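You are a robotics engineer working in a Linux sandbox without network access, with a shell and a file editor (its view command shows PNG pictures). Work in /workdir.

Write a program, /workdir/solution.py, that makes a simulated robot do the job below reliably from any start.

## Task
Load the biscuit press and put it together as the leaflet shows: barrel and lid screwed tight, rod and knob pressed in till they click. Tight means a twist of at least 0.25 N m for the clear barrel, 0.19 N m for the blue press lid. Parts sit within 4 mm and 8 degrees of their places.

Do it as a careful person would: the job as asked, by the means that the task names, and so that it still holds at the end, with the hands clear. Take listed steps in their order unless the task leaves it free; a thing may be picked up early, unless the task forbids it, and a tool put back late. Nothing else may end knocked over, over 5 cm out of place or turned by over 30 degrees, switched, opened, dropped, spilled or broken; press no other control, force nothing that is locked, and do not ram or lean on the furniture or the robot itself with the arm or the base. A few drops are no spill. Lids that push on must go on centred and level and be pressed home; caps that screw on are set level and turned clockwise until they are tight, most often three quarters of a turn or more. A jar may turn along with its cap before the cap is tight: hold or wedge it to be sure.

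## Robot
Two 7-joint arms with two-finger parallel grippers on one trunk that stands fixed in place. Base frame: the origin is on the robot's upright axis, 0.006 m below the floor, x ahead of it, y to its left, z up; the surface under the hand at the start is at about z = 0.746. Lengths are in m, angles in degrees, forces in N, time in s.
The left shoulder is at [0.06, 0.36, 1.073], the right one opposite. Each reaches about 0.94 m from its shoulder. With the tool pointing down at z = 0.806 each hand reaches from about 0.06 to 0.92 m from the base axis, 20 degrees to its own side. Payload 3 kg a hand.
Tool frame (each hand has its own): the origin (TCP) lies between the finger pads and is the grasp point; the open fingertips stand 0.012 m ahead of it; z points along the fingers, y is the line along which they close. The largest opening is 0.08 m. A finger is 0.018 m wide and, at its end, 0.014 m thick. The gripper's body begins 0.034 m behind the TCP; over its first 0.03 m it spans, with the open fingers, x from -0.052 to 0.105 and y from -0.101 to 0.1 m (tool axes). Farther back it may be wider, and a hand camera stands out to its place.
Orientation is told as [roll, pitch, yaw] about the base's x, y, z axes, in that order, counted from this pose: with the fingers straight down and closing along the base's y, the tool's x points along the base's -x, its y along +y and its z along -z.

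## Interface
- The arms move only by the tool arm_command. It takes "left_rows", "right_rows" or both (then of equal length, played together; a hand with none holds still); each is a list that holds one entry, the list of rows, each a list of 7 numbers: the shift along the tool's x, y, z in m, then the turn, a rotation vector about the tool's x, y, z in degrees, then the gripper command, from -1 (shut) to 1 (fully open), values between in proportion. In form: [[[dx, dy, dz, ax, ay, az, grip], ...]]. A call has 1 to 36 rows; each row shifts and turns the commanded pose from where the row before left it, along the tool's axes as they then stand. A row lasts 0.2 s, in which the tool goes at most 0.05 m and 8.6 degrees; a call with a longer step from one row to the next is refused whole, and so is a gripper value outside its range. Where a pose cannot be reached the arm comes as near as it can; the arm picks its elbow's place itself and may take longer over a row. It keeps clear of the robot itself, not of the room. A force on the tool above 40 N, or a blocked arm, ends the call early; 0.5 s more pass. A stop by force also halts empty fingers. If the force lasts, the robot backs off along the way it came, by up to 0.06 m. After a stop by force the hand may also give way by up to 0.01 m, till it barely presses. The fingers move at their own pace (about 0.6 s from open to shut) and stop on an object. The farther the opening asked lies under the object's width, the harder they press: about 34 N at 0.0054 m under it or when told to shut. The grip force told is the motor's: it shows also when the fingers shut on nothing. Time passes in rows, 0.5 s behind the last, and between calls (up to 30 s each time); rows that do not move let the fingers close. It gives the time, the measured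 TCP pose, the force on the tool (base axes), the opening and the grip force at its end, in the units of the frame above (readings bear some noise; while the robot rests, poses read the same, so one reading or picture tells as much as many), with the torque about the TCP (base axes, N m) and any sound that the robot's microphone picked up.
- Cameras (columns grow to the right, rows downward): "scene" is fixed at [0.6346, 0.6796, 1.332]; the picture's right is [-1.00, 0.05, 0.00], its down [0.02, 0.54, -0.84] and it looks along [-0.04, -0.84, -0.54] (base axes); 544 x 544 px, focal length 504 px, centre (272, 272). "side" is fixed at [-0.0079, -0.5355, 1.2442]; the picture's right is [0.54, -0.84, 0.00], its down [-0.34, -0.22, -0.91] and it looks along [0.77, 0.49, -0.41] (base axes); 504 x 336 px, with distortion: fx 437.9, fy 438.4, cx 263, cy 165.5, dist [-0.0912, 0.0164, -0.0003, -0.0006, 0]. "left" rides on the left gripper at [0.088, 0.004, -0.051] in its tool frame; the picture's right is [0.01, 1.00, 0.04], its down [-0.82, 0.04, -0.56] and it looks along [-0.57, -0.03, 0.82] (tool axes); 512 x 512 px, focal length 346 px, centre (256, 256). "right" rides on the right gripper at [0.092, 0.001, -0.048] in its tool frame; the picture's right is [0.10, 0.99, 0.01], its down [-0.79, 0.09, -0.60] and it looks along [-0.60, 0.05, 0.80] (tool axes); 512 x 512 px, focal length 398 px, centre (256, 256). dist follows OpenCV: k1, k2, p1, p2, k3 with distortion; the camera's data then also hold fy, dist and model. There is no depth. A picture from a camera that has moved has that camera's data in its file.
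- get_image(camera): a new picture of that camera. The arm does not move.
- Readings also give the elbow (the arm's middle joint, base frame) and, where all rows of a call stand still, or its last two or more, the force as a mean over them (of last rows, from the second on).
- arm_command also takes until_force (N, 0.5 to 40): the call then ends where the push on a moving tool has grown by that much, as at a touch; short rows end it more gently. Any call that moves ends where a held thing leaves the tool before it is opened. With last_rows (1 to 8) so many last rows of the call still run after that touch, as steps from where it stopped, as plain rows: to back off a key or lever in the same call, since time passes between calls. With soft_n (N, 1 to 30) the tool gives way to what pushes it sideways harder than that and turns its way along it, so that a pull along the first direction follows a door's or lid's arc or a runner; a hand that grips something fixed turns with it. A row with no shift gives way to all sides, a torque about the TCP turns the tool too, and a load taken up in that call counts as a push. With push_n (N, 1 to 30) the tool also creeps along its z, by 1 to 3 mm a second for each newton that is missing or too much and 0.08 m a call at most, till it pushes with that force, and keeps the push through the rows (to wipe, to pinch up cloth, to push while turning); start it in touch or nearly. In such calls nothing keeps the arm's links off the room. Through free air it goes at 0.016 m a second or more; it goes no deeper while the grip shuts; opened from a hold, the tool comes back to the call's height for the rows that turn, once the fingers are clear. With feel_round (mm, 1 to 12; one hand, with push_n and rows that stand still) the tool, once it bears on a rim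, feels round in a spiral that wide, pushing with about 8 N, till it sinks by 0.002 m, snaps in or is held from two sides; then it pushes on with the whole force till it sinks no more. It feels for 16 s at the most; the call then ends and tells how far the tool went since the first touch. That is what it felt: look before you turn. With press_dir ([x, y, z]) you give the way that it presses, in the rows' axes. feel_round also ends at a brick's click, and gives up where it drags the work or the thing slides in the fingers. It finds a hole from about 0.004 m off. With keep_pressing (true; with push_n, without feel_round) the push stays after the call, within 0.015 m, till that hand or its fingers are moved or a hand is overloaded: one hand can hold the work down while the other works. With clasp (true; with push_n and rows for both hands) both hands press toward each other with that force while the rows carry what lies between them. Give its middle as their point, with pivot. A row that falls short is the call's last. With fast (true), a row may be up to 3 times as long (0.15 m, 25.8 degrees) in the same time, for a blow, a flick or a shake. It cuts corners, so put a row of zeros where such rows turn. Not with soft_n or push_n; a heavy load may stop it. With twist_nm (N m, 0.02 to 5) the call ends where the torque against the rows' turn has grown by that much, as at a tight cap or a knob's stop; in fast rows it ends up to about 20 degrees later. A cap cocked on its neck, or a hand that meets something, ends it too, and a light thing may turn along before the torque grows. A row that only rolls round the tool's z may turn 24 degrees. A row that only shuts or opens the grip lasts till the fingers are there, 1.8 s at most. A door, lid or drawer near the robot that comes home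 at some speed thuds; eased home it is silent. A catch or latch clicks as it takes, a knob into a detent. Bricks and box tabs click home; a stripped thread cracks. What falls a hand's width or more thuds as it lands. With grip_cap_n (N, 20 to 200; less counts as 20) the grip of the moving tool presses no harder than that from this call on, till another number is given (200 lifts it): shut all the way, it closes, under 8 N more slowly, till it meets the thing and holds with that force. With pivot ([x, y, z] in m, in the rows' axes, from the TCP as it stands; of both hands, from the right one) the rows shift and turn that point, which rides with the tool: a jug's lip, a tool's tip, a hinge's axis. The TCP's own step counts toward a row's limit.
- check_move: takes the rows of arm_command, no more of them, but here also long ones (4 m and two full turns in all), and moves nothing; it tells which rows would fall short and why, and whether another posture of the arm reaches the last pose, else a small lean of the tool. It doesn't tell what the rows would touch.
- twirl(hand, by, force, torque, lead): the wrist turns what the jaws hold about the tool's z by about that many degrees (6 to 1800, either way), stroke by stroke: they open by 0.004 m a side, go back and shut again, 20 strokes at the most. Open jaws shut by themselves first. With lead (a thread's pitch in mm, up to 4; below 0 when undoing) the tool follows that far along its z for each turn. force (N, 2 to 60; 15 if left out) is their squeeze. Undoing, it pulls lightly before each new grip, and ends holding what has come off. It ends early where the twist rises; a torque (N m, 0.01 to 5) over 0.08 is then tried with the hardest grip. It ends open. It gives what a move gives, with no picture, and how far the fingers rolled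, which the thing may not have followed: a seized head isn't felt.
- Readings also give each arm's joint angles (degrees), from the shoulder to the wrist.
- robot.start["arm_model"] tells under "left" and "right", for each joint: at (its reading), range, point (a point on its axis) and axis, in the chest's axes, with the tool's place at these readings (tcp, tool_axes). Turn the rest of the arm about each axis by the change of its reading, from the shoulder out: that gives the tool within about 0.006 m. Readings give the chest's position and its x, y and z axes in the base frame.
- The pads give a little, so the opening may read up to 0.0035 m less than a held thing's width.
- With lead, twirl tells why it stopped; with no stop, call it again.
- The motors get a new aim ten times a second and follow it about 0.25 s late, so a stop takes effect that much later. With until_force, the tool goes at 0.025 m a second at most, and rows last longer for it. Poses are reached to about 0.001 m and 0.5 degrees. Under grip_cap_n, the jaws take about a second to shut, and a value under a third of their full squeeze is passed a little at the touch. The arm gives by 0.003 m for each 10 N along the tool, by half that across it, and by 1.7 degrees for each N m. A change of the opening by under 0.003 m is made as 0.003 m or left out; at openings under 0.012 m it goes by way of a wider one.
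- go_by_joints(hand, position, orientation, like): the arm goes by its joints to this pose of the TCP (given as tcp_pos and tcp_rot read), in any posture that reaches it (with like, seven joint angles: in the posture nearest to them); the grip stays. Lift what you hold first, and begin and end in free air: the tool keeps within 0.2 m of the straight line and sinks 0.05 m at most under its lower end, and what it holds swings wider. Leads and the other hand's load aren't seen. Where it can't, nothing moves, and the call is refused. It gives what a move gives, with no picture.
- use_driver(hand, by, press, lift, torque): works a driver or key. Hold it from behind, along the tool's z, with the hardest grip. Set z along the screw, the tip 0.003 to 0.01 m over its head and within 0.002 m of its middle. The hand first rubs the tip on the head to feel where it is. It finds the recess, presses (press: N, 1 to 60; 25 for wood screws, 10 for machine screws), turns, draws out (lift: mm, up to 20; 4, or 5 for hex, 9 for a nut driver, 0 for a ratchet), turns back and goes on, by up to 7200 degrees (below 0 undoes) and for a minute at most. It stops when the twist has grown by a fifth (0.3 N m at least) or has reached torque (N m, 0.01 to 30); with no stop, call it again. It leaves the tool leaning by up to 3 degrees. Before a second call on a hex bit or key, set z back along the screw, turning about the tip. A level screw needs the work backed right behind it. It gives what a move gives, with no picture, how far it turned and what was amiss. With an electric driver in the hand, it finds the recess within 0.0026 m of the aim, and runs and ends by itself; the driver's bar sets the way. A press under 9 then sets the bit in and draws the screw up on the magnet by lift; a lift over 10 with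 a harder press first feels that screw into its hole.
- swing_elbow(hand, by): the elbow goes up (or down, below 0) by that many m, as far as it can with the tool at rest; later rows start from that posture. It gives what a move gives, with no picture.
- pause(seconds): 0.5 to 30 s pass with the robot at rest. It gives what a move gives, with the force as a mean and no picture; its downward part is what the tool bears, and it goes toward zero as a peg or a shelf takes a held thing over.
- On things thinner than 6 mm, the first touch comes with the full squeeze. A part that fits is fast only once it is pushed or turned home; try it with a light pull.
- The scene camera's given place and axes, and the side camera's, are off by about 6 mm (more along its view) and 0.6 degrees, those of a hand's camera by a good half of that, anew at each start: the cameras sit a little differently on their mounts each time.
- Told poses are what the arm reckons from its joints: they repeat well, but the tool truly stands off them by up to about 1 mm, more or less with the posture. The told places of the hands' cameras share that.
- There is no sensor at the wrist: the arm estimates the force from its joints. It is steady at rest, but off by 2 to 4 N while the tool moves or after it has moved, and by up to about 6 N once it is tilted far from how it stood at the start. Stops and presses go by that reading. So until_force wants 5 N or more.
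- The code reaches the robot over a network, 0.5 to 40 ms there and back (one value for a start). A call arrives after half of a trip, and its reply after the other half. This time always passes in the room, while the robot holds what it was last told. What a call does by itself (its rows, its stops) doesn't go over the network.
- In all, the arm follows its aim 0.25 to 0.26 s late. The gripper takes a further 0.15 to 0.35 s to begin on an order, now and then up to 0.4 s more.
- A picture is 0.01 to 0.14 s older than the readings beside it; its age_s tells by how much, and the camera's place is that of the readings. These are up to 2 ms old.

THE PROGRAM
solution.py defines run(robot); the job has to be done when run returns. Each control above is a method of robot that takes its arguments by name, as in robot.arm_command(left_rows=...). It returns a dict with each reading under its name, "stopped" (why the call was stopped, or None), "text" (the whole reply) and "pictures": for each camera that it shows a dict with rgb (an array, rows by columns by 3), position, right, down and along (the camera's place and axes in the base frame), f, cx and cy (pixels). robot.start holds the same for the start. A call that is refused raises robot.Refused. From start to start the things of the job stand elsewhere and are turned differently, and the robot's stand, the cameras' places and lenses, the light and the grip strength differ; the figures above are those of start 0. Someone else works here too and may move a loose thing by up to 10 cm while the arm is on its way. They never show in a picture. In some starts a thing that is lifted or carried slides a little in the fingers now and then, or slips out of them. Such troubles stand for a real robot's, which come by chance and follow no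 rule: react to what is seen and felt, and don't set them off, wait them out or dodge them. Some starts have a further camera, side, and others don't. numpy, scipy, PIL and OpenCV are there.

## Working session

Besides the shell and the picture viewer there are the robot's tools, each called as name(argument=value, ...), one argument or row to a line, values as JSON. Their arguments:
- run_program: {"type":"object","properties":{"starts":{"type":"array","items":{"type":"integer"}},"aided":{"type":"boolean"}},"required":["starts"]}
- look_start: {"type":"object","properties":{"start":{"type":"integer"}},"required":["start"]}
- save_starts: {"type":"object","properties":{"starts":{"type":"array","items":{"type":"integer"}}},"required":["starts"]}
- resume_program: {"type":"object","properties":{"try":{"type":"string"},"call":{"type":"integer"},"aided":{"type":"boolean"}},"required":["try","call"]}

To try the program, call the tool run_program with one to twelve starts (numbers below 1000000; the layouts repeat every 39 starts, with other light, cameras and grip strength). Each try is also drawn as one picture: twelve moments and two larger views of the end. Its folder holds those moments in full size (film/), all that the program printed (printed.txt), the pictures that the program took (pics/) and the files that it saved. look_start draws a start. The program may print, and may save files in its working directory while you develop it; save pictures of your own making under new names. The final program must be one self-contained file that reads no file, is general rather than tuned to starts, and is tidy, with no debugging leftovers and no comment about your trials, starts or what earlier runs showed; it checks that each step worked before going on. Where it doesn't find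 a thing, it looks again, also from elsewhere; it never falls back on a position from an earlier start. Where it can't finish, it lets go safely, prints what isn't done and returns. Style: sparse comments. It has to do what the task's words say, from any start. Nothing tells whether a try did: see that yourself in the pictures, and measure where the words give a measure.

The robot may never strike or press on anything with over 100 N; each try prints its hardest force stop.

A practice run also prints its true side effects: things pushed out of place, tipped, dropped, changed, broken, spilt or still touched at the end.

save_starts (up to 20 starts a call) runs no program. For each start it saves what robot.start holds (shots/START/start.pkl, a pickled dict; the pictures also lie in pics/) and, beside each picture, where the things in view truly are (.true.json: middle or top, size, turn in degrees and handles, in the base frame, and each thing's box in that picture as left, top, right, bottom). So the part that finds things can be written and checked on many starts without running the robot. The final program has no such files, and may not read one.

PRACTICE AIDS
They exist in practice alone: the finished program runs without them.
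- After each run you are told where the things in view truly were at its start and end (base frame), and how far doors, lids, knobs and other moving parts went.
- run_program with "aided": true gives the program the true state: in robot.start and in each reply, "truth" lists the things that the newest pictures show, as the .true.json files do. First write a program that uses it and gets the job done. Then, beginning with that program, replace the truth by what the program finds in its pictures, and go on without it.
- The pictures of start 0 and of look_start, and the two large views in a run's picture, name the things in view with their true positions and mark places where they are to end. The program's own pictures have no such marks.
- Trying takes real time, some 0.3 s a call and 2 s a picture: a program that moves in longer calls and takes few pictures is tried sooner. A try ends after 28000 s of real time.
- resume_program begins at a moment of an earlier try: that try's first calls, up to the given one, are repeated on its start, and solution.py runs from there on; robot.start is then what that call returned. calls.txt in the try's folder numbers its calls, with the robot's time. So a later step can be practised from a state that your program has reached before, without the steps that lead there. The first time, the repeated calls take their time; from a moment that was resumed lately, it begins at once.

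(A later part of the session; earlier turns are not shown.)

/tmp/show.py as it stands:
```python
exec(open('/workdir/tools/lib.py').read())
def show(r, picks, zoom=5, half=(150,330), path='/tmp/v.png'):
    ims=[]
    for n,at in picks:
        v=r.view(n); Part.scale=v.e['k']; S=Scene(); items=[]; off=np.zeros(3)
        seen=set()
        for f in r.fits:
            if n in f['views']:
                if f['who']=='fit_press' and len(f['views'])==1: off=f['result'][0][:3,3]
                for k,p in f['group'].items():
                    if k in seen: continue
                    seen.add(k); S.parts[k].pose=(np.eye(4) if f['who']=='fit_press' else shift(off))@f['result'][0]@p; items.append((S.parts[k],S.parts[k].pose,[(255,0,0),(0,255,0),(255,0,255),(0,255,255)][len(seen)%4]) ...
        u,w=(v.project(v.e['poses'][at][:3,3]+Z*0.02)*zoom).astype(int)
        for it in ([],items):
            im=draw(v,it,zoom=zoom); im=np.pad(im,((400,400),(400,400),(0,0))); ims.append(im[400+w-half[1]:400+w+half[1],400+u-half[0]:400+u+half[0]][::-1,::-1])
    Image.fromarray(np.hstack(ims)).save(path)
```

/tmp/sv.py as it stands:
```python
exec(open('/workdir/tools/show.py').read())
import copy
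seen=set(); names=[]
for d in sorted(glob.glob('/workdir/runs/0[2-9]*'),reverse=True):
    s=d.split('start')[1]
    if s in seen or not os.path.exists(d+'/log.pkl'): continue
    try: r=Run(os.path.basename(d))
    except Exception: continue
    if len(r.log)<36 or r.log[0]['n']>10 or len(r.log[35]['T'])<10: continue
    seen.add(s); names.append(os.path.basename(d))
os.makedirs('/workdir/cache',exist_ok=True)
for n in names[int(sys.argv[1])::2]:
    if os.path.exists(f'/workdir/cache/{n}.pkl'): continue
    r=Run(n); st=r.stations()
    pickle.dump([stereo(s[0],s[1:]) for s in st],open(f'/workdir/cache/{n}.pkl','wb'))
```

```bash
cd /workdir && cat dev/core.py dev/plan.py
```

```text
"""Loads and assembles the biscuit press with two arms, guided by the hand cameras."""
import collections
import contextlib
import functools
import itertools

import cv2
import numpy as np
from scipy import ndimage
from scipy.spatial import cKDTree
from scipy.spatial.transform import Rotation

X, Y, Z = np.eye(3)
OPEN = 0.08
TABLE = 0.746


class Trouble(Exception):
    """A step did not work out."""


class Cramped(Trouble):
    """The hand has no room or no reach for a move."""


class Slipped(Trouble):
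    """A part has left the fingers."""


# Poses are 4 x 4 matrices in the base frame; angles are in degrees.

def unit(v):
    return v / np.maximum(np.linalg.norm(v, axis=-1, keepdims=True), 1e-12)


def shift(v):
    pose = np.eye(4)
    pose[:3, 3] = v
    return pose


def turn(vector, about=(0, 0, 0)):
    pose = np.eye(4)
    pose[:3, :3] = cv2.Rodrigues(np.radians(np.array(vector, float)))[0]
    pose[:3, 3] = about - pose[:3, :3] @ about
    return pose


def apply(pose, points):
    return points @ pose[:3, :3].T + pose[:3, 3]


def between(a, b):
    """Shift and rotation vector that lead from pose a to pose b, in a's axes."""
    step = np.linalg.solve(a, b)
    return step[:3, 3], Rotation.from_matrix(step[:3, :3]).as_rotvec(degrees=True)


def tool_pose(point, yaw=0, tilt=0):
    """Fingers down and closing level. A positive tilt raises the camera's side."""
    return shift(point) @ turn(Z * yaw) @ turn(Y * (180 + tilt))


def raised(pose, height):
    return shift(Z * height) @ pose


def backed(tool, length):
    return tool @ shift(-Z * length)


def heading(vector):
    return np.degrees(np.arctan2(vector[1], vector[0]))


def subdivide(start, goals, step, swing):
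    path = []
    for goal in goals:
        travel = goal[:3, 3] - start[:3, 3]
        spin = between(start, goal)[1]
        count = int(max(np.linalg.norm(travel) / step, np.linalg.norm(spin) / swing) - 1e-6) + 1
        path += [shift(travel * i / count) @ start @ turn(spin * i / count) for i in range(1, count + 1)]
        start = goal
    return path


class Chain:
    """Kinematics of one arm, for many postures at once."""

    REST = np.array([0, 0, 0, 120, 0, 60, -45.0])

    def __init__(self, model, start):
        chest = shift(start["chest position"])
        chest[:3, :3] = np.transpose(start["chest axes"])
        tool = shift(model["tcp"])
        tool[:3, :3] = np.transpose(model["tool_axes"])
        self.tool = chest @ tool
        self.points = apply(chest, np.array(model["point"]))
        self.axes = unit(np.array(model["axis"]) @ chest[:3, :3].T)
        self.at = np.array(model["at"])
        self.low, self.high = np.transpose(model["range"]) + [[8], [-8]]
        self.low[3], self.low[4], self.high[4] = 42, -125, 125  # elbow not quite stretched, wrist not flipped

    def forward(self, joints):
        pose = np.tile(np.eye(4), (len(joints), 1, 1))
        points, axes = [], []
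        for point, axis, angle in zip(self.points, self.axes, np.radians(joints - self.at).T):
            points.append(pose[:, :3, :3] @ point + pose[:, :3, 3])
            axes.append(pose[:, :3, :3] @ axis)
            link = np.tile(np.eye(4), (len(joints), 1, 1))
            link[:, :3, :3] = Rotation.from_rotvec(angle[:, None] * axis).as_matrix()
            link[:, :3, 3] = point - link[:, :3, :3] @ point
            pose = pose @ link
        return pose @ self.tool, np.stack(points, 1), np.stack(axes, 1)

    def solve(self, goals, rounds=36):
        """Joint angles for each goal, and by how much they miss it."""
        goals = np.reshape(goals, (-1, 4, 4))
        joints = np.tile(self.REST, (len(goals), 1))
        for i in range(rounds):
            tool, points, axes = self.forward(joints)
            spin = Rotation.from_matrix(goals[:, :3, :3] @ tool[:, :3, :3].transpose(0, 2, 1)).as_rotvec()
            error = np.hstack([goals[:, :3, 3] - tool[:, :3, 3], 0.2 * spin])
            rates = np.concatenate([np.cross(axes, tool[:, None, :3, 3] - points), 0.2 * axes], 2)
            jacobian = rates.transpose(0, 2, 1)
            relax = np.radians(self.REST - joints)[..., None] * (0.15 if i < rounds - 6 else 0)
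            relax[:, 6] = 0
            step = relax + rates @ np.linalg.solve(jacobian @ rates + 2e-4 * np.eye(6),
                                                   error[..., None] - jacobian @ relax)
            step = np.degrees(step[..., 0])
            joints += step / np.maximum(1, np.abs(step).max(1, keepdims=True) / 20)
            joints[:, :6] = np.clip(joints[:, :6], self.low[:6], self.high[:6])
        joints[:, 6] = (joints[:, 6] - self.REST[6] + 180) % 360 - 180 + self.REST[6]
        overwound = np.abs(joints[:, 6] - joints[:, 6].clip(self.low[6], self.high[6]))
        return joints, np.linalg.norm(error, axis=1) + 0.0012 * overwound


class Arm:
    def __init__(self, rig, side):
        self.rig, self.side = rig, side
        self.sign = 1 if side == "left" else -1
        self.chain = Chain(rig.reply["arm_model"][side], rig.reply)
        self.aim = self.pose
        self.opening = OPEN
        self.load = {}  # held parts, with their poses in the tool frame
        picture = rig.reply["pictures"][side]
        self.eye = apply(np.linalg.inv(self.pose), np.array(picture["position"]))
        along = picture["along"] @ self.pose[:3, :3]
        self.pitch = np.degrees(np.arctan2(-along[0], along[2]))
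        self.mount_error, self.mount_slack = np.zeros(6), (0.003, 0.35)

    def reading(self, name):
        return np.array(self.rig.reply[f"{self.side}_{name}"])

    @property
    def pose(self):
        roll, pitch, yaw = self.reading("tcp_rot")
        return shift(self.reading("tcp_pos")) @ turn(Z * yaw) @ turn(Y * pitch) @ turn(X * roll) @ turn(Y * 180)

    @property
    def width(self):
        return float(self.reading("gripper_width"))

    @property
    def other(self):
        return next(arm for arm in self.rig.arms if arm is not self)

    def squeeze(self):
        """The grip force, read a few times over, as a light one flickers."""
        forces = []
        for _ in range(3):
            self.play([self.aim] * 2)
            forces.append(self.reading("finger_force"))
        return np.median(forces)

    def gripping(self):
        return self.squeeze() > 0.4 and self.width > 0.002

    def check_load(self):
        if self.load and not self.gripping():
            raise Slipped(f"the {list(self.load)[-1].name} slipped out of the fingers")

    def play(self, poses, **options):
        grip = float(min(1, 2 * self.opening / OPEN - 1))
        rows = [[*np.concatenate(between(a, b)).tolist(), grip] for a, b in zip([self.aim, *poses], poses)]
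        self.aim = poses[-1]
        return self.rig.command(**{f"{self.side}_rows": [rows]}, **options)

    def follow(self, path, **options):
        """Plays one row per pose; returns False if the arm stopped early."""
        alarms = 0
        while path:
            piece, path = path[:36], path[36:]
            if self.play(piece, **options):
                continue
            alarms += 1  # a light grip on a soft part gives false ones
            if "left the tool" not in str(self.rig.reply["stopped"]) or alarms > 12:
                return False
            self.check_load()
            left = [np.linalg.norm(np.hstack(between(self.aim, pose)) * np.repeat([300, 1], 3)) for pose in piece]
            path = subdivide(self.aim, piece[np.argmin(left):], 0.045, 8.5) + path
        return True

    def move(self, *goals, step=0.045, swing=8.4, **options):
        return self.follow(subdivide(self.aim, goals, step, swing), **options)

    def nudge(self, vector, **options):
        return self.move(shift(vector) @ self.aim, **options)

    def trim(self, goal, **options):
        """Moves by what the readings show to be left, which takes out the arm's lag."""
        self.aim = self.pose
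        return self.move(goal, **options)

    def align(self, goal):
        for _ in range(6):
            if np.linalg.norm((self.pose - goal)[:2, 3]) > 0.00035:
                self.trim(goal)

    def relax(self):
        """Takes up the usual posture again if the elbow has wandered off; only for use in free air."""
        robot, usual = self.rig.robot, self.chain.solve(self.pose)[0][0]
        if np.abs(self.reading("joint angles") - usual).max() > 25:
            with contextlib.suppress(robot.Refused):
                self.rig.reply = robot.go_by_joints(hand=self.side, position=self.reading("tcp_pos").tolist(),
                                                    orientation=self.reading("tcp_rot").tolist(), like=usual.tolist())
                self.aim = self.pose

    def lower(self, goal):
        """Goes gently down to the goal; returns False if the tool comes to bear on something first."""
        while not self.trim(goal, step=0.002, until_force=5) and self.pose[2, 3] > goal[2, 3] + 0.0015:
            level = self.pose[2, 3]
            self.nudge(-Z * 0.003, step=0.001)  # the force reading alone gives false alarms
            if level - self.pose[2, 3] < 0.0013:
                self.nudge(Z * 0.003)
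                return False
        return True

    def feel_in(self):
        """Presses down and circles until the held part sinks onto the one below."""
        self.follow([self.aim] * 10, push_n=8, feel_round=5, press_dir=(-self.pose[2, :3]).tolist())
        self.aim = self.pose

    def jaws(self, opening):
        self.opening = min(opening, OPEN)
        return self.follow([self.aim])

    def view(self):
        self.follow([self.aim])  # a picture is older than its pose, so the arm has to be at rest
        picture = self.rig.robot.get_image(camera=self.side)["pictures"][self.side]
        return View(picture, self.pose, self.width, self.mount_error)


class Rig:
    def __init__(self, robot):
        self.robot, self.reply = robot, robot.start
        self.clicks = 0
        self.arms = [Arm(self, "left"), Arm(self, "right")]

    def command(self, **arguments):
        self.reply = self.robot.arm_command(**arguments)
        self.clicks += any(word in str(self.reply.get("heard")) for word in ("snap", "click"))
        cut = self.reply["stopped"] or any("out of reach" in key for key in self.reply)
        for arm in self.arms:
            for part, grip in arm.load.items():
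                part.pose = arm.pose @ grip
            if cut:
                arm.aim = arm.pose
        return not cut


# Opposite corners of boxes round the hand (tool frame) and round its camera (from the lens).
BODY = np.array([[[-21, -104, -100], [21, 104, -34]], [[-53, -16, -80], [0, 16, -43]], [[0, -12, -102], [90, 12, -62]],
                 [[-25, -100, -145], [25, 100, -100]], [[-50, -50, -290], [50, 50, -97]]]) / 1000
CAMERA = np.array([[[-15, -17, -35], [5, 17, 6]], [[5, -17, -35], [22, 17, -4]]]) / 1000
AMPLE = 0.025
PARKING = 0.36, 0.43, 12


def body_boxes(arm):
    return np.concatenate([BODY, CAMERA + arm.eye])


def hand_points(arm):
    grids = [np.meshgrid(*[np.linspace(a, b, int((b - a) / 0.02) + 2) for a, b in zip(low, high)])
             for low, high in np.concatenate([finger_boxes(arm.width), body_boxes(arm)])]
    return apply(arm.pose, np.concatenate([np.stack(grid, -1).reshape(-1, 3) for grid in grids]))


def lowest(boxes, tool):
    return (boxes * tool[2, :3]).min(1).sum(1).min() + tool[2, 3]


class Planner:
    """Picks poses and paths that the arms reach and that keep them off the things on the table."""

    def __init__(self, scene):
        self.scene = scene

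    def room(self, arm, tools, width, skip=(), alone=False, stretch=0.0006):
        """The clearance at each tool pose, up to AMPLE; negative where it collides or is out of reach, and the postures."""
        tools = np.reshape(tools, (-1, 4, 4))
        joints, miss = arm.chain.solve(tools)
        points = np.concatenate([self.scene.obstacles([*skip, *arm.load]), hand_points(arm.other)[:0 if alone else None]])
        boxes = np.concatenate([finger_boxes(width), body_boxes(arm)])
        spare = np.where(np.arange(len(boxes)) < 4, 0.0015, 0.005)
        middles, halves = boxes.mean(1), np.diff(boxes, axis=1)[:, 0] / 2
        _, links, axes = arm.chain.forward(joints)
        wrist, elbow = links[:, 5], links[:, 3]
        bulge = wrist - 0.075 * arm.sign * axes[:, 5]  # the wrist's housing stands out to one side
        forearm = np.concatenate([np.linspace(wrist, elbow, 8), np.linspace(bulge, elbow, 8), [(wrist + bulge) / 2]])
        result = cKDTree(points).query(forearm, distance_upper_bound=0.1)[0].min(0) - 0.07
        result = np.where(miss < stretch, np.minimum(result, AMPLE), -1)
        for part, grip in arm.load.items():
            result = np.minimum(result, (part.surface(grip) @ tools[:, 2, :3].T).min(0) + tools[:, 2, 3] - self.scene.level + 0.004)
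        for i in np.flatnonzero(result > 0):
            local = (points - tools[i, :3, 3]) @ tools[i, :3, :3]
            local = local[(np.abs(local - [0.03, 0, -0.1]) < [0.115, 0.13, 0.22]).all(1)]
            gaps = np.linalg.norm((np.abs(local[:, None] - middles) - halves).clip(0), axis=2) - spare
            result[i] = min(gaps.min(initial=result[i]), lowest(body_boxes(arm), tools[i]) - self.scene.level - 0.004,
                            *[part.gaps(local, grip).min(initial=1) for part, grip in arm.load.items()])
        return result, joints

    def rank(self, options, width, skip=(), alone=False):
        """The feasible options (cost, arm, poses), best first, weighing cost against clearance and against turning the hand."""
        ranked = []
        for arm in {option[1] for option in options}:
            own = [option for option in options if option[1] is arm]
            rooms, joints = self.room(arm, [poses for _, _, poses in own], width, skip, alone)
            strains = (np.abs(joints[:, 4:] - [0, 95, -45]) - [45, 75, 125]).clip(0) @ [0.3, 1.5, 0.5]
            for (cost, _, poses), room, strain in zip(own, rooms.reshape(len(own), -1).min(1), strains.reshape(len(own), -1).max(1)):
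                if room > 0:
                    turning = np.linalg.norm(between(arm.pose, poses[0])[1])
                    crossing = max(0, -arm.sign * poses[0][1, 3])
                    ranked.append((cost + strain + 0.3 / (room + 0.003) + 0.03 * turning + 100 * crossing, arm, poses))
        if not ranked:
            raise Cramped("there is no room for the hand")
        return [option[1:] for option in sorted(ranked, key=lambda option: option[0])]

    def go(self, options, width, skip=(), alone=False):
        """Travels to the first pose of the best option that there is a way to; empty fingers take that width."""
        for arm, poses in self.rank(options, width, skip, alone)[:12]:
            with contextlib.suppress(Cramped):
                self.travel(arm, poses[0], None if arm.load else width)
                return arm, poses
        raise Cramped("there is no free way for the hand")

    def route(self, arm, goal, height, straight, inward):
        """A path by way of that height, maybe drawing in first. The hand turns as its joints would, so it never winds up."""
        start = arm.pose
        ends = [raised(pose, max(0, height - pose[2, 3])) for pose in (start, goal)]
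        outward = [(pose[:3, 3] - arm.chain.points[1]) * [1, 1, 0] for pose in ends]
        drawn = [shift(-unit(way) * np.clip(np.linalg.norm(way) - 0.55, 0, inward)) @ pose for way, pose in zip(outward, ends)]
        joints, miss = arm.chain.solve(drawn + ends)
        reached = np.where((miss < 0.002)[:, None, None], drawn + ends, arm.chain.forward(joints)[0])
        count = 7 if np.linalg.norm(between(start, goal)[1]) > 15 else 2
        stops = arm.chain.forward(np.linspace(*joints[:2], count))[0]
        stops[[0, -1]] = reached[:2]
        if straight:
            stops[:, :3, 3] = np.linspace(stops[0, :3, 3], stops[-1, :3, 3], count)
        first = [reached[2], reached[2]] if height > start[2, 3] else []
        last = [reached[3], reached[3]] if height > goal[2, 3] else []
        stops = stops if inward else stops[1:-1]
        return subdivide(start, [*first, *stops, *last, goal], 0.02 if arm.load else 0.04, 8.4)

    def travel(self, arm, goal, opening=None):
        """Moves through free air, as low as is safe."""
        if opening is not None:
            arm.opening = min(opening, OPEN)
        if abs(arm.reading("joint angles")[4]) > 145:
            self.unwind(arm)
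        way = goal[:3, 3] - arm.pose[:3, 3]
        if arm.load and way[2] > 0.04 and np.hypot(*way[:2]) > 0.16:  # a load is carried low and lifted late
            with contextlib.suppress(Cramped):
                self.travel(arm, shift(-0.12 * unit(way * [1, 1, 0]) + Z * (0.005 - way[2])) @ goal)
        width = max(arm.width, arm.opening)
        best = (-1, None)
        low, top = sorted((arm.pose[2, 3], goal[2, 3]))
        heights = [0, *np.arange(low + 0.06, top - 0.03, 0.07)[:2], *(top + np.array([0, 0.04, 0.09, 0.15, 0.22, 0.3]))]
        for straight, inward, height in itertools.product((True, False), (0, 0.15), heights):
            path = self.route(arm, goal, height, straight, inward)
            rooms = self.room(arm, [arm.pose, *subdivide(arm.pose, path, 0.014, 8.5)], width, stretch=0.008)[0]
            wanted = min(0.024 if arm.load else 0.015, 0.8 * rooms[0], 0.8 * rooms[-1])
            first = np.argmax(rooms > 0)
            best = max(best, (rooms[min(first, 3):].min(), path), key=lambda item: item[0])
            if best[0] >= max(wanted, 1e-6 if rooms[0] > 0 else 0.005):
                break
        if best[0] <= 0:
            if self.sidestep(arm, width):
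                return self.travel(arm, goal)
            raise Cramped("there is no free way for the hand")
        arm.aim = arm.pose
        if not arm.follow(best[1]):
            raise (Trouble if "force" in str(arm.rig.reply["stopped"]) else Cramped)(f"the {arm.side} arm stopped on its way")

    def unwind(self, arm):
        """Rights a wrist that has flipped over, high above the table: it bends the other way and rolls back."""
        for _ in range(30):
            if arm.pose[2, 3] < TABLE + 0.28:
                arm.trim(raised(arm.pose, 0.04))
        flipped = arm.reading("joint angles")
        bent, righted = ([*flipped[:4], roll, 35, flipped[6]] for roll in (flipped[4], 0))
        arm.move(*arm.chain.forward(np.vstack([np.linspace(flipped, bent, 12), np.linspace(bent, righted, 24)]))[0])

    def sidestep(self, arm, width):
        """Gets the hand out from under what keeps it from rising; returns whether it did."""
        ways = np.vstack([np.zeros(3), 0.04 * circle(np.arange(0, 360, 30))])
        paths = [[shift(way * min(1, i / 4) + Z * 0.01 * max(0, i - 4)) @ arm.pose for i in range(1, 20)] for way in ways]
        rooms = self.room(arm, paths, width, stretch=0.008)[0].reshape(len(ways), -1).min(1)
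        return rooms[0] < 0.002 and rooms.max() > 0.005 and arm.trim(shift(ways[rooms.argmax()]) @ arm.pose, step=0.01)

    def station(self, arm, x, y, lean):
        """The tool pose that puts the camera high over a place on the arm's side, leaning ahead."""
        tool = tool_pose((0, 0, 0), 0, arm.pitch - lean)
        return shift([x, y * arm.sign, TABLE + 0.425] - tool[:3, :3] @ arm.eye) @ tool

    def watch(self, arm, point, bearing):
        """Puts the camera where it sees the point from the side, from about that bearing."""
        things = self.scene.obstacles([*self.scene.press, *arm.other.load])
        options = []
        for swing, reach, slope in itertools.product(range(-24, 25, 12), (0.215, 0.245, 0.28, 0.32), (13, 20, 26, 33)):
            eye = point + reach * (circle(bearing + swing) + Z * np.tan(np.radians(slope)))
            tool = tool_pose((0, 0, 0), bearing + swing + 180, slope + arm.pitch - 85)
            hidden = distance(np.linspace(point, eye, 20)[6:], things).min() < 0.025
            options.append((abs(swing) + 300 * reach + 2 * abs(slope - 26) + 60 * hidden, arm, [shift(eye - tool[:3, :3] @ arm.eye) @ tool]))
        self.go(options, OPEN)

    def park(self, arm):
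        goal = self.station(arm, *PARKING)
        if np.linalg.norm(between(arm.pose, goal)[0]) > 0.03:
            self.travel(arm, goal)
        arm.relax()
```

```bash
cd /workdir && cat dev/dbg.py tools/lib.py tools/show.py; ls runs | tail -30; df -h /workdir | tail -1
```

```text
import pickle, traceback, time, os, json
T = {}; TRIALS = []; LOG = []; FITS = []; STATES = {}; N = [0]; OUT = open('trace.txt', 'w')
def say(*a): print(*a, file=OUT, flush=True)
def _f(v, k=1000, d=1): return '[' + ' '.join(f'{x * k:.{d}f}' for x in np.ravel(v)) + ']'
class Spy:
    def __init__(s, robot):
        s.r = robot; s.start = s.take(robot.start); s.Refused = robot.Refused; s.resumed = s.start.get('t', 9) > 1
        if s.resumed: s.start = pickle.load(open('/workdir/runs/%s/log.pkl' % open('/workdir/resume.txt').read().split()[0], 'rb'))[3]
    def take(s, r):
        for t in r.get('truth', []):
            n = t['name'].split()[-1] if t['name'] != 'chilled dough log' else 'dough'; t['call'] = N[0]; T[n] = t
        return r
    def get_image(s, **a): N[0] += 1; return s.take(s.r.get_image(**a))
    def go_by_joints(s, **a): 
        h = a['hand']; was = _f(JOB.rig.reply[h + '_joint angles'], 1, 0)
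        try: l = s.take(s.r.go_by_joints(**a))
        except s.Refused as e: say('  . JOINTS refused', was, e); raise
        N[0] += 1; say('  .', N[0], 'JOINTS', h[0], round(l['t']), was, _f(l[h + '_joint angles'], 1, 0), l['stopped'] or ''); return l
    def arm_command(s, **a):
        N[0] += 1; l = s.take(s.r.arm_command(**a)); h = 'left' if 'left_rows' in a else 'right'; o = 'right' if h == 'left' else 'left'
        ex = {k[:60]: str(v)[:(30 if 'changed by as much' in str(v) else 75 if k == 'stopped' else 160)] for k, v in l.items() if not k.startswith(('stops so far', 'hardest press', 'stopped in', 'left_', 'right_', 'chest', 'truth', 'pictures', 'text', 'left joints', 'right joints', 'arm_model')) and k != 't' and v is not None}
        who = [f.name for f in traceback.extract_stack() if f.name not in ('play', 'follow', 'move', 'command', 'arm_command', 'w', '<lambda>', '__enter__', '__exit__')][-2:]
        if who[-1] == 'view': return l
        say('  .', N[0], '/'.join(who), h[0], len(a[h + '_rows'][0]), round(l['t']), _f(l[h + '_tcp_pos']), _f(l[h + '_tcp_rot'], 1, 0), 'F', _f(l[h + '_force'], 1, 0), 'Tz', l[h + '_torque'][2], l[o + '_torque'][2], *(['oz %.1f' % (1e3 * l[o + '_tcp_pos'][2])] if l[o + '_finger_force'] > 5 else []), 'w %.1f' % (1e3 * l[h + '_gripper_width']), l[h + '_finger_force'], ('!! %s' % ex) if ex else '', _f(l[h + '_joint angles'], 1, 0) if 'reach,' in str(ex) or 'travel' in who else '')
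        return l
_view = Arm.view
def view(a):
    v = _view(a); v.n = N[0]; v.side = a.side
    if len(LOG) > 160: os.makedirs('more', exist_ok=True); cv2.imwrite(f'more/{N[0]}.png', v.image[..., ::-1].astype(np.uint8))
    LOG.append(dict(n=N[0], cam=(v.told.copy(), v.focal, v.centre), side=a.side, other=(a.other.pose, a.other.width), tool=v.tool, width=v.width, error=a.mount_error.copy(), k=Part.scale, table=JOB.scene.table, load={p.name: g for p, g in a.load.items()},
                    poses={p.name: p.pose.copy() for p in JOB.scene.placed()}, press=[p.name for p in JOB.press], T={n: t for n, t in T.items() if n in SHAPES}))
    return v
Arm.view = view
_fit = fit
def fit(group, views, freedom, *a, **k):
    r = _fit(group, views, freedom, *a, **k); who = [f.name for f in traceback.extract_stack() if f.name[0] != '<'][-2]; p = group[-1]; c = (r.motion @ p.pose)[:3, 3]; A = k.get('axes', np.eye(3))
    if not views or who in ('spot', 'sharpen'): return r
    FITS.append(dict(who=who, group={q.name: q.pose.copy() for q in group}, views=[v.n for v in views], freedom=freedom, cover={q.name: q.pose.copy() for q in k.get('cover', ())}, result=tuple(r)))
    t = T.get(p.name)
    if who == 'fit_press' and len(views) == 1 and 'axes' in k: say('   side', views[0].n, _f((c - p.centre) @ A), '%.2f' % r.score); return r
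    say('  fit', who, p.name, [v.n for v in views][-3:], 'moved', _f((c - p.centre) @ A), 'rot %.1f' % sum(between(np.eye(4), r.motion)[1] @ A), ('err %s%s tilt %s' % (_f((c - t['centre']) @ A), '' if t['call'] >= views[0].n else '(old)', t.get('tilt'))) if t else '', 'grow %.1f%%' % (100 * r.growth) if r.growth else '', *(['mount', _f(r.mount[:3]), _f(r.mount[3:], 1, 2)] if who == 'calibrate' else []), 'score %.2f %.2f' % (r.score, r.worst))
    return r
def snapshot(name):
    S = JOB.scene
    STATES[N[0]] = dict(name=name, k=Part.scale, table=S.table, clutter=S.clutter, bare=S.bare, press=[p.name for p in S.press], clicks=JOB.rig.clicks,
        rev=S.parts['barrel'].reversible, parts={n: (None if p.pose is None else p.pose.copy(), p.stand) for n, p in S.parts.items()}, reply={k: v for k, v in JOB.rig.reply.items() if k not in ('pictures', 'truth')},
        arms=[dict(aim=a.aim.copy(), opening=a.opening, mount_error=a.mount_error.copy(), mount_slack=a.mount_slack, eye=a.eye, pitch=a.pitch, load={p.name: g for p, g in a.load.items()}) for a in JOB.arms])
def restore(job, st):
    S = job.scene; Part.scale, S.table, S.clutter, S.bare = st['k'], st['table'], st['clutter'], st['bare']; S.press[:] = [S.parts[n] for n in st['press']]
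    for n, (pose, stand) in st['parts'].items(): S.parts[n].pose, S.parts[n].stand = pose, stand
    S.parts['barrel'].reversible = st.get('rev', True)
    for a, d in zip(job.arms, st['arms']): a.__dict__.update(d); a.load = {S.parts[n]: g for n, g in d['load'].items()}
def wrap(cls, name):
    f = getattr(cls, name)
    def w(s, *a, **k):
        say(' >', name, N[0], *[getattr(x, 'name', None) or getattr(x, 'side', None) or (x if isinstance(x, str) else '') for x in a])
        try: return f(s, *a, **k)
        except Trouble as e: say(' <', name, N[0], 'TROUBLE', e); raise
    setattr(cls, name, w)
for _n in 'survey pick set_down screw try_lid sink click tighten_lid tighten_barrel'.split(): wrap(Job, _n)
_spot = Scene.spot
def spot(s, part, views, lost=()):
    r = _spot(s, part, views, lost); t = T.get(part.name); f = sorted(s.found, key=lambda x: -x[0]); b = f[0]
    rival = next((x[0] for x in f if x[2] is not None and np.linalg.norm(x[2][:3, 3] - b[2][:3, 3]) > 0.03), 0) if b[2] is not None else 0
    say('   spot', part.name, r and _f(part.centre, d=0), r and 'z%.1f' % part.pose[2, 2], part.stand, 'score %.2f rival %.2f' % (b[0], rival), *(['err', _f(part.centre - t['centre'], d=0) if r else t['centre'], 'tilt', t.get('tilt')] if t else []))
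    return r
Scene.spot = spot
_update = Scene.update
def update(s, views):
    say('   presence', *['%s %.2f' % (p.name, s.presence(p, p.pose, views)) + ('/%.0f' % (1e3 * np.linalg.norm(p.centre - T[p.name]['centre'])) if p.name in T else '') for p in s.placed() if p not in s.press[1:]])
    _update(s, views)
    if s.press and 'foot' in T: say('   press err', _f(s.press[0].centre - T['foot']['centre']), 'score %.2f' % agreement([(p, p.pose) for p in s.press if p.name in ('foot', 'lid')], views, np.zeros((1, 3)))[0])
Scene.update = update
_sight = Job.sight
def sight(s, arm, mate, views):
    (p, g), = arm.load.items(); _sight(s, arm, mate, views); h = arm.load[p]; A = turn(Z * (heading(arm.pose[:3, 1]) - 90))[:3, :3]
    d = between(np.eye(4), h @ np.linalg.inv(g))[1]; msg = ['  SIGHT', p.name, 'shift', _f(((arm.pose @ h)[:3, 3] - (arm.pose @ g)[:3, 3]) @ A), 'turn', _f(d, 1, 1)]
    if p.name in T and mate.name in T and min(T[p.name]['call'], T[mate.name]['call']) >= views[0].n:
        true = np.array(T[p.name]['centre']) - T[mate.name]['centre']
        msg += ['relerr', _f(((arm.pose @ h)[:3, 3] - mate.centre - true) @ A), 'blind', _f(((arm.pose @ g)[:3, 3] - mate.centre - true) @ A), 'tilt', T[p.name].get('tilt')]
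    say(*msg)
Job.sight = sight
_init = Job.__init__; _steps = Job.steps
def init(s, r):
    global JOB; JOB = s; _init(s, r)
def steps(s):
    def one(name, step):
        def w():
            snapshot(name); say('STEP', N[0], name)
            try: step()
            except Exception as e:
                snapshot(name); say('FAILED', N[0], name, repr(e)[:200], [f.name for f in traceback.extract_tb(e.__traceback__) if f.name not in ('w', '<lambda>', '__enter__')]); raise
        return name, w
    out = [one(*x) for x in _steps(s)]
    if s.rig.robot.resumed:
        d, n = open('/workdir/resume.txt').read().split()[:2]; N[0] = int(n); sts = pickle.load(open(f'/workdir/runs/{d}/log.pkl', 'rb'))[2]; st = sts[max(k for k in sts if k <= N[0])]; restore(s, st); s.rig.reply = st['reply']
        if 'exec' in open('/workdir/resume.txt').read():
            s.rig.reply = s.rig.robot.r.start
            for a in s.arms: a.aim = a.pose
            exec(open('/workdir/exp.py').read(), globals(), dict(s=s)); return []
        out = out[[x[0] for x in out].index(st['name']) - ('back' in open('/workdir/resume.txt').read()):]
        if 'only' in open('/workdir/resume.txt').read(): out = out[:int(open('/workdir/resume.txt').read().split('only')[1].split()[0])]
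        if 'enrol' in open('/workdir/resume.txt').read():
            p = s.parts[open('/workdir/resume.txt').read().split('enrol')[1].split()[0]]; p.pose = np.eye(4); s.enrol(p)
        if 'recover' in open('/workdir/resume.txt').read(): s.free_hands(); s.survey()
    return out
Job.__init__ = init; Job.steps = steps
_run = run
def run(robot):
    try:
        _run(Spy(robot))
        if T: JOB.rig.robot.get_image(camera='scene')
    except Exception: say('CRASH', traceback.format_exc()); print('CRASH')
    say('END t %.0f k %.4f table %.4f cpu %.0f' % (JOB.rig.reply['t'], Part.scale, JOB.scene.table or 0, time.process_time()))
    if 'foot' in T: say('SEAT', *[f"{n} {_f(np.array(T[n]['centre']) - [*T['foot']['centre'][:2], JOB.seat(p)], d=0)}{T[n].get('tilt') or ''}" for n, p in JOB.parts.items() if n in T and p in JOB.press])
    pickle.dump((LOG, FITS, STATES, {k: v for k, v in JOB.rig.robot.start.items() if k != 'truth'}), open('log.pkl', 'wb'))
import os; os.environ['OMP_NUM_THREADS']='1'
import pickle, json, glob, sys, time
from PIL import Image
for _m in 'core parts view find scene plan task main'.split():
    exec(compile(open(f'/workdir/dev/{_m}.py').read(), f'/workdir/dev/{_m}.py', 'exec'))
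np.set_printoptions(precision=4, suppress=True, linewidth=160)
def F(v, k=1000, d=1): return '[' + ' '.join(f'{x * k:.{d}f}' for x in np.ravel(v)) + ']'
class Run:
    def __init__(s, name):
        s.dir = glob.glob(f'/workdir/runs/{name}')[0]
        s.log, s.fits = pickle.load(open(s.dir + '/log.pkl', 'rb'))[:2]
        files = [f for f in sorted(glob.glob(s.dir + '/pics/*.png'), key=lambda f: int(os.path.basename(f).split('_')[0])) if not os.path.basename(f).startswith('000')]
        s.byn = {e['n']: e for e in s.log}
        files = [f for f in files if 'scene' not in f]
        for e, f in zip(s.log, files if s.log[0]['n'] < 10 else files[len(files) - len(s.log):]): e['file'] = f
        s.errors = {}
    def view(s, n, error=None):
        e = s.byn[n]
        if os.path.exists(f'{s.dir}/more/{n}.png'): e['file'] = f'{s.dir}/more/{n}.png'
        if 'cam' in e: m, f, c = e['cam']; p = dict(position=m[:3, 3], right=m[:3, 0], down=m[:3, 1], along=m[:3, 2], f=f, cx=c[0] + .5, cy=c[1] + .5)
        else: p = json.load(open(e['file'][:-4] + '.json'))
        p['rgb'] = np.array(Image.open(e['file']).convert('RGB'))
        if error is None: error = s.errors.setdefault((e['side'], e['error'].tobytes()), e['error'].copy())
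        v = View(p, e['tool'], e['width'], error); v.n = n; v.side = e['side']; v.e = e
        if 'other' in e and not e['load']:
            for low, high in finger_boxes(e['other'][1]):
                box = apply(e['other'][0], corners(low - 0.001, high + 0.001))
                if ((box - v.position) @ v.axes[2]).min() > 0.02: v.blank(box)
        return v
    def stations(s, first=0, count=12):
        vs = [s.view(e['n']) for e in s.log[first:first + 3 * count]]
        return [(vs[i + 1], vs[i], vs[i + 2]) for i in range(0, len(vs), 3)]
def draw(view, items, cover=(), zoom=2):
    im = cv2.resize(view.image.astype(np.uint8), None, fx=zoom, fy=zoom, interpolation=cv2.INTER_CUBIC)
    for part, pose, col in items:
        for u, v in view.project(edges(part, pose, view, 1.5, cover)[0]):
            if abs(u) < 2000 and abs(v) < 2000: cv2.circle(im, (int(round((u + .5) * zoom - .5)), int(round((v + .5) * zoom - .5))), 1 if zoom > 1 else 0, col, -1)
    return im
def cloudmap(scene, path, px=1000):
    im = np.full((int(1.0 * px), int(1.5 * px), 3), 255, np.uint8)
    def uv(p): return int((0.75 - p[1]) * px), int((1.15 - p[0]) * px)
    if len(scene.bare):
        for c in scene.CELLS[scene.bare]: cv2.circle(im, uv(c), 4, (235, 235, 220), -1)
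    cl = scene.clutter[np.argsort(scene.clutter[:, 2])]
    cols = cv2.applyColorMap(np.uint8(np.clip(cl[:, 2] / 0.1, 0, 1) * 255)[:, None], cv2.COLORMAP_JET)[:, 0, ::-1]
    for p, c in zip(cl, cols): cv2.circle(im, uv(p), 2, tuple(map(int, c)), -1)
    for part in scene.placed():
        for p in part.surface(): cv2.circle(im, uv(p), 1, (0, 0, 0), -1)
        cv2.putText(im, part.name, uv(part.centre), 0, 0.45, (200, 0, 200), 1)
    Image.fromarray(im).save(path)
exec(open('/workdir/tools/lib.py').read())
def side(r, f):
    """views of fit f, displaced as in the run"""
    vs=[]
    for n in f['views']:
        v=r.view(n); Part.scale=v.e['k']
        for g in r.fits:
            if g['who']=='fit_press' and g['views']==[n] and g['freedom'][0]==0: v.displace(-g['result'][0][:3,3])
        vs.append(v)
    return vs
def crop(v, items, at, zoom=5, half=(150,250)):
    u,w=(v.project(at)*zoom).astype(int); im=np.pad(draw(v,items,zoom=zoom),((600,600),(600,600),(0,0)))
    return im[600+w-half[1]:600+w+half[1],600+u-half[0]:600+u+half[0]][::-1,::-1]
def P(name,pose=None):
    p=Part(name,**SHAPES[name]); p.pose=pose; return p
cv2.setNumThreads(1)
NOM=dict(foot=(58,25),dough=(39,80),handle=(84,16),barrel=(48,100),rod=(12,92),lid=(58,26),piston=(40.5,28))
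def truek(r):
    T=r.log[-1]['T']; a=np.array([[T[n]['size'][0],T[n]['size'][2]] for n in NOM if n in T]).ravel(); b=np.ravel([NOM[n] for n in NOM if n in T]); return 1000*a@b/(b@b)
class Fake:
    def __init__(s,start): s.start=start
def job_at(r,call):
    L=pickle.load(open(r.dir+'/log.pkl','rb')); st=L[2][call]; job=Job(Fake(L[3])); job.rig.reply=st['reply']
    S = job.scene; Part.scale, S.table, S.clutter, S.bare = st['k'], st['table'], st['clutter'], st['bare']; S.press[:] = [S.parts[n] for n in st['press']]
    for n, (pose, stand) in st['parts'].items(): S.parts[n].pose, S.parts[n].stand = pose, stand
    for a, d in zip(job.arms, st['arms']): a.__dict__.update(d); a.load = {S.parts[n]: g for n, g in d['load'].items()}
    return job
053_start157
053_start158
053_start159
053_start160
053_start161
053_start162
053_start163
054_start163
055_start163
056_start157
057_start159
058_start154
059_start164
059_start165
059_start166
059_start167
059_start168
059_start169
059_start170
059_start171
060_start165
061_start165
062_start172
062_start173
062_start174
062_start175
062_start176
062_start177
062_start178
062_start179
/dev/vda        252G  9.2G   72G  12% /
```

```bash
cd /workdir && cp -r dev dev_bak11 && cat dev/view.py | sed -n 1,75p; cat tools/sv.py tools/svall.sh; grep -v '^  \.' runs/062_start177/trace.txt | cut -c1-170 | head -50
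```

```text
def corners(low, high):
    return np.stack(np.meshgrid(*np.transpose([low, high])), -1).reshape(-1, 3)


def finger_boxes(width):
    """Opposite corners of the pads and of the fingers above them, in the tool frame."""
    boxes = np.array([[[-9, 0, -5], [9, 14, 12]], [[-10.5, 2, -34], [10.5, 25, -5]]]) / 1000 + Y * width / 2
    return np.sort(np.concatenate([boxes, boxes * [1, -1, 1]]), axis=1)


def sample(image, pixels):
    flat = np.zeros((pixels.size // 512 + 1, 256, 2), np.float32)
    flat.reshape(-1)[:pixels.size] = pixels.reshape(-1)
    values = cv2.remap(image, flat, None, cv2.INTER_LINEAR).reshape(-1, *image.shape[2:])
    return values[:pixels.size // 2].reshape(pixels.shape[:-1] + image.shape[2:])


def vertex(before, at, after):
    """Where between three samples their parabola is lowest."""
    return np.clip((before - after) / (2 * (before + after - 2 * at) + 1e-6), -0.5, 0.5)


class View:
    """One picture of a hand camera. The error of its mount (shift and turn, tool axes) is shared with its other pictures."""

    def __init__(self, picture, tool, width, error):
        self.tool, self.width, self.error = tool, width, error
        self.told = shift(picture["position"])
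        self.told[:3, :3] = np.transpose([picture["right"], picture["down"], picture["along"]])
        self.focal, self.centre = picture["f"], np.array([picture["cx"], picture["cy"]]) - 0.5
        self.image = np.asarray(picture["rgb"], np.float32)
        self.mount(error)
        self.free = np.zeros(self.image.shape[:2], np.float32)
        self.free[3:-3, 3:-3] = 1
        for low, high in finger_boxes(width):
            self.blank(apply(tool, corners(low - 0.003, high + 0.003)))

    def mount(self, error):
        self.position = self.told[:3, 3] + self.tool[:3, :3] @ error[:3]
        self.axes = (turn(self.tool[:3, :3] @ error[3:]) @ self.told)[:3, :3].T

    def displace(self, vector):
        self.told = shift(vector) @ self.told
        self.mount(self.error)

    def project(self, points):
        local = (points - self.position) @ self.axes.T
        return self.focal * local[..., :2] / np.maximum(local[..., 2:], 0.005) + self.centre

    def rays(self, pixels):
        return (pixels - self.centre) / self.focal @ self.axes[:2] + self.axes[2]

    def normals(self, points, tangents):
        along = unit(self.project(points + tangents * 1e-4) - self.project(points))
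        return along[:, ::-1] * [1, -1]

    def blank(self, points):
        cv2.fillConvexPoly(self.free, cv2.convexHull(self.project(points).astype(np.int32)), 0)

    def sees(self, points):
        return sample(self.free, self.project(points)) > 0.99

    def hues(self):
        smooth = cv2.GaussianBlur(self.image, (0, 0), 1) + 8
        light = smooth.mean(2)
        return np.log(np.dstack([smooth[..., 0] / smooth[..., 1], smooth[..., 2] / smooth[..., 1], light / np.median(light[::4, ::4])]))

    def likeness(self, colour, pixels):
        low, high = np.transpose(colour).astype(np.float32)
        hues = sample(self.hues, pixels)
        from_above = self.axes[2, 2] < -0.55  # the sides of things lie in shade
        beyond = np.maximum(low - hues, hues - high).clip(0) @ np.float32([12, 8, 3 * from_above])
        return (1 - beyond).clip(0)

"""First surveys of logged runs, with cached stereo: sv.py PART[,PART] [half]"""
exec(open('/workdir/tools/show.py').read())
want=sys.argv[1].split(','); files=sorted(glob.glob('/workdir/cache/*.pkl'))
if len(sys.argv)>2: files=files[int(sys.argv[2])::2] if len(sys.argv[2])==1 else [f for f in files if sys.argv[2] in f]
_spot=Scene.spot
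def spot(s,part,views,lost=()):
    ok=_spot(s,part,views,lost); t=T[part.name]; c=np.array(t['centre'])
    good=max([x[0] for x in s.found if x[2] is not None and np.linalg.norm(x[2][:3,3]-c)<0.012],default=0); bad=max([x[0] for x in s.found if x[2] is not None and np.linalg.norm(x[2][:3,3]-c)>0.025],default=0)
    wrong=not ok or np.linalg.norm(part.centre-c)>0.012
    if part.name in want or wrong: out.append('%s%s %.2f/%.2f'%('WRONG '*int(wrong),part.name,good,bad)+' '+F(max([x for x in s.found if x[0]==bad],key=lambda x:x[0])[2][:3,3]-c,d=0)*int(bad>0.7*good))
    return ok
Scene.spot=spot
for f in files:
    n=os.path.basename(f)[:-4]; r=Run(n); scans=iter(pickle.load(open(f,'rb'))); stereo=lambda *a: next(scans); Part.scale=1.0; T=r.log[35]['T']; out=[]
    S=Scene(); S.read(r.stations()); high=S.clutter[(S.clutter[:,2]>0.09)]
    lone=sum(cKDTree(high).query_ball_point(high,0.04,return_length=True)<25) if len(high) else 0
    print(n,*out,'looks %.2f'%S.looks[S.parts['rod']],flush=True)
cd /workdir; (timeout 570 python3 -W ignore tools/sv.py $1 0 > /tmp/a.txt 2>&1 & timeout 570 python3 -W ignore tools/sv.py $1 1 > /tmp/b.txt 2>&1; wait); cat /tmp/a.txt /tmp/b.txt | sort | cut -c1-120
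STEP 0 look over the table
 > survey 0
   spot lid [532 -450 753] z1.0 0 score 0.67 rival 0.16 err [4 2 7] tilt 0
   spot dough [748 -8 780] z1.0 0 score 0.61 rival 0.24 err [-1 1 8] tilt 0
   spot disc [585 -32 768] z1.0 31 score 0.74 rival 0.33 err [2 -2 3] tilt 0
   spot piston [698 -485 748] z1.0 0 score 0.64 rival 0.26 err [8 1 1] tilt 0
   spot knob [590 -252 744] z1.0 0 score 0.67 rival 0.12 err [3 3 1] tilt 0
   spot collar [625 -330 744] z1.0 0 score 0.66 rival 0.28 err [5 4 1] tilt 0
   spot foot [822 -78 747] z1.0 0 score 0.54 rival 0.18 err [7 0 1] tilt 0
   spot handle [490 -385 743] z1.0 0 score 0.53 rival 0.33 err [7 3 1] tilt 0
   spot rod [560 -93 783] z1.0 4 score 0.61 rival 0.45 err [4 5 1] tilt 0
   spot barrel [698 -218 758] z0.0 0 score 0.39 rival 0.20 err [5 2 1] tilt 90
STEP 109 stand the foot
 > pick 115 foot  
 < pick 115 TROUBLE there is no room to take the foot
 > pick 115 foot  
  fit locate foot [118, 121] moved [-1.4 1.1 0.3] rot 0.0 err [-0.6 -0.3 0.9] tilt 0 grow 0.6% score 0.65 0.67
 > set_down 125 right
 > pick 132 foot  
  fit locate foot [135, 138] moved [-8.9 -9.2 -0.1] rot -0.1 err [-1.6 -3.6 -0.1] tilt 90 grow -0.9% score 0.40 0.31
 > set_down 142 right
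 > pick 147 foot  
  fit locate foot [150, 153] moved [-2.1 -0.8 0.4] rot 0.0 err [-1.8 -0.8 -22.9](old) tilt 180 grow 0.1% score 0.41 0.38
 > set_down 157 right 
  fit calibrate foot [175, 178, 181] moved [3.1 0.1 0.0] rot 0.0 err [0.2 -0.2 0.6] tilt 180 grow 4.0% mount [2.0 -1.9 -1.5] [0.17 1.51 0.05] score 0.49 0.39
  fit calibrate foot [194, 197, 200] moved [-0.0 -0.9 0.0] rot 0.0 err [0.1 -1.1 0.6] tilt 180 grow 1.0% mount [5.1 4.2 5.5] [-0.04 -0.62 -0.09] score 0.50 0.42
STEP 200 lay in the star disc
 > pick 201 disc  
  fit locate disc [204, 207] moved [-0.8 1.0 0.6] rot 0.0 err [0.3 0.0 1.2] tilt 0 grow 1.6% score 0.85 0.88
  fit fit_press foot [215, 218, 221] moved [0.0 0.9 0.0] rot 0.0 err [0.2 -0.3 0.6] tilt 180  score 0.49 0.48
   side 215 [0.0 -0.0 -4.9] 0.46
   side 218 [-0.0 -0.3 -5.1] 0.47
   side 221 [0.0 -0.7 -4.2] 0.45
  fit refined foot [215, 218, 221] moved [-0.6 -0.6 0.6] rot 0.0 err [0.1 -0.4 0.5] tilt 180  score 0.49 0.49
  fit sight disc [215, 218, 221] moved [0.8 -0.0 -1.0] rot 0.4 err [0.2 0.2 -0.9] tilt 0  score 0.66 0.69
  SIGHT disc shift [-0.2 0.3 -0.2] turn [0.0 0.3 -0.0] relerr [0.4 0.1 0.7] blind [0.6 -0.2 0.9] tilt 0
 > sink 229 right  
  fit refined disc [244, 247] moved [-0.3 0.4 1.5] rot 0.0 err [-0.2 -0.4 -7.4] tilt 0  score 0.84 0.88
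 > pick 252 foot  
  fit locate foot [255, 258] moved [0.5 -0.8 -4.0] rot 0.0 err [0.6 -1.1 -3.6] tilt 180 grow -0.4% score 0.42 0.42
FAILED 262 lay in the star disc Cramped('there is no room for the hand') ['fit_disc', 'tip_out_disc', 'go', 'rank']
 > set_down 265 left
 > survey 270
   presence foot 0.72/3 barrel 0.36/2 dough 0.64/2 piston 0.25/5 rod 0.23/5 lid 0.39/5 collar 0.21/3 handle 0.15/7 knob 0.18/4
   spot lid [520 -453 747] z1.0 0 score 0.66 rival 0.13 err [-8 -1 1] tilt 0
   spot disc [758 638 736] z1.0 0 score 0.33 rival 0.31 err [263 390 -26] tilt 0
   spot piston [680 -488 748] z1.0 0 score 0.62 rival 0.22 err [-10 -2 1] tilt 0
   spot knob [578 -255 744] z1.0 0 score 0.68 rival 0.23 err [-9 0 1] tilt 0
   spot collar [610 -335 743] z1.0 0 score 0.63 rival 0.17 err [-10 -1 0] tilt 0
   spot handle [478 -390 742] z1.0 0 score 0.52 rival 0.39 err [-5 -2 0] tilt 0
```

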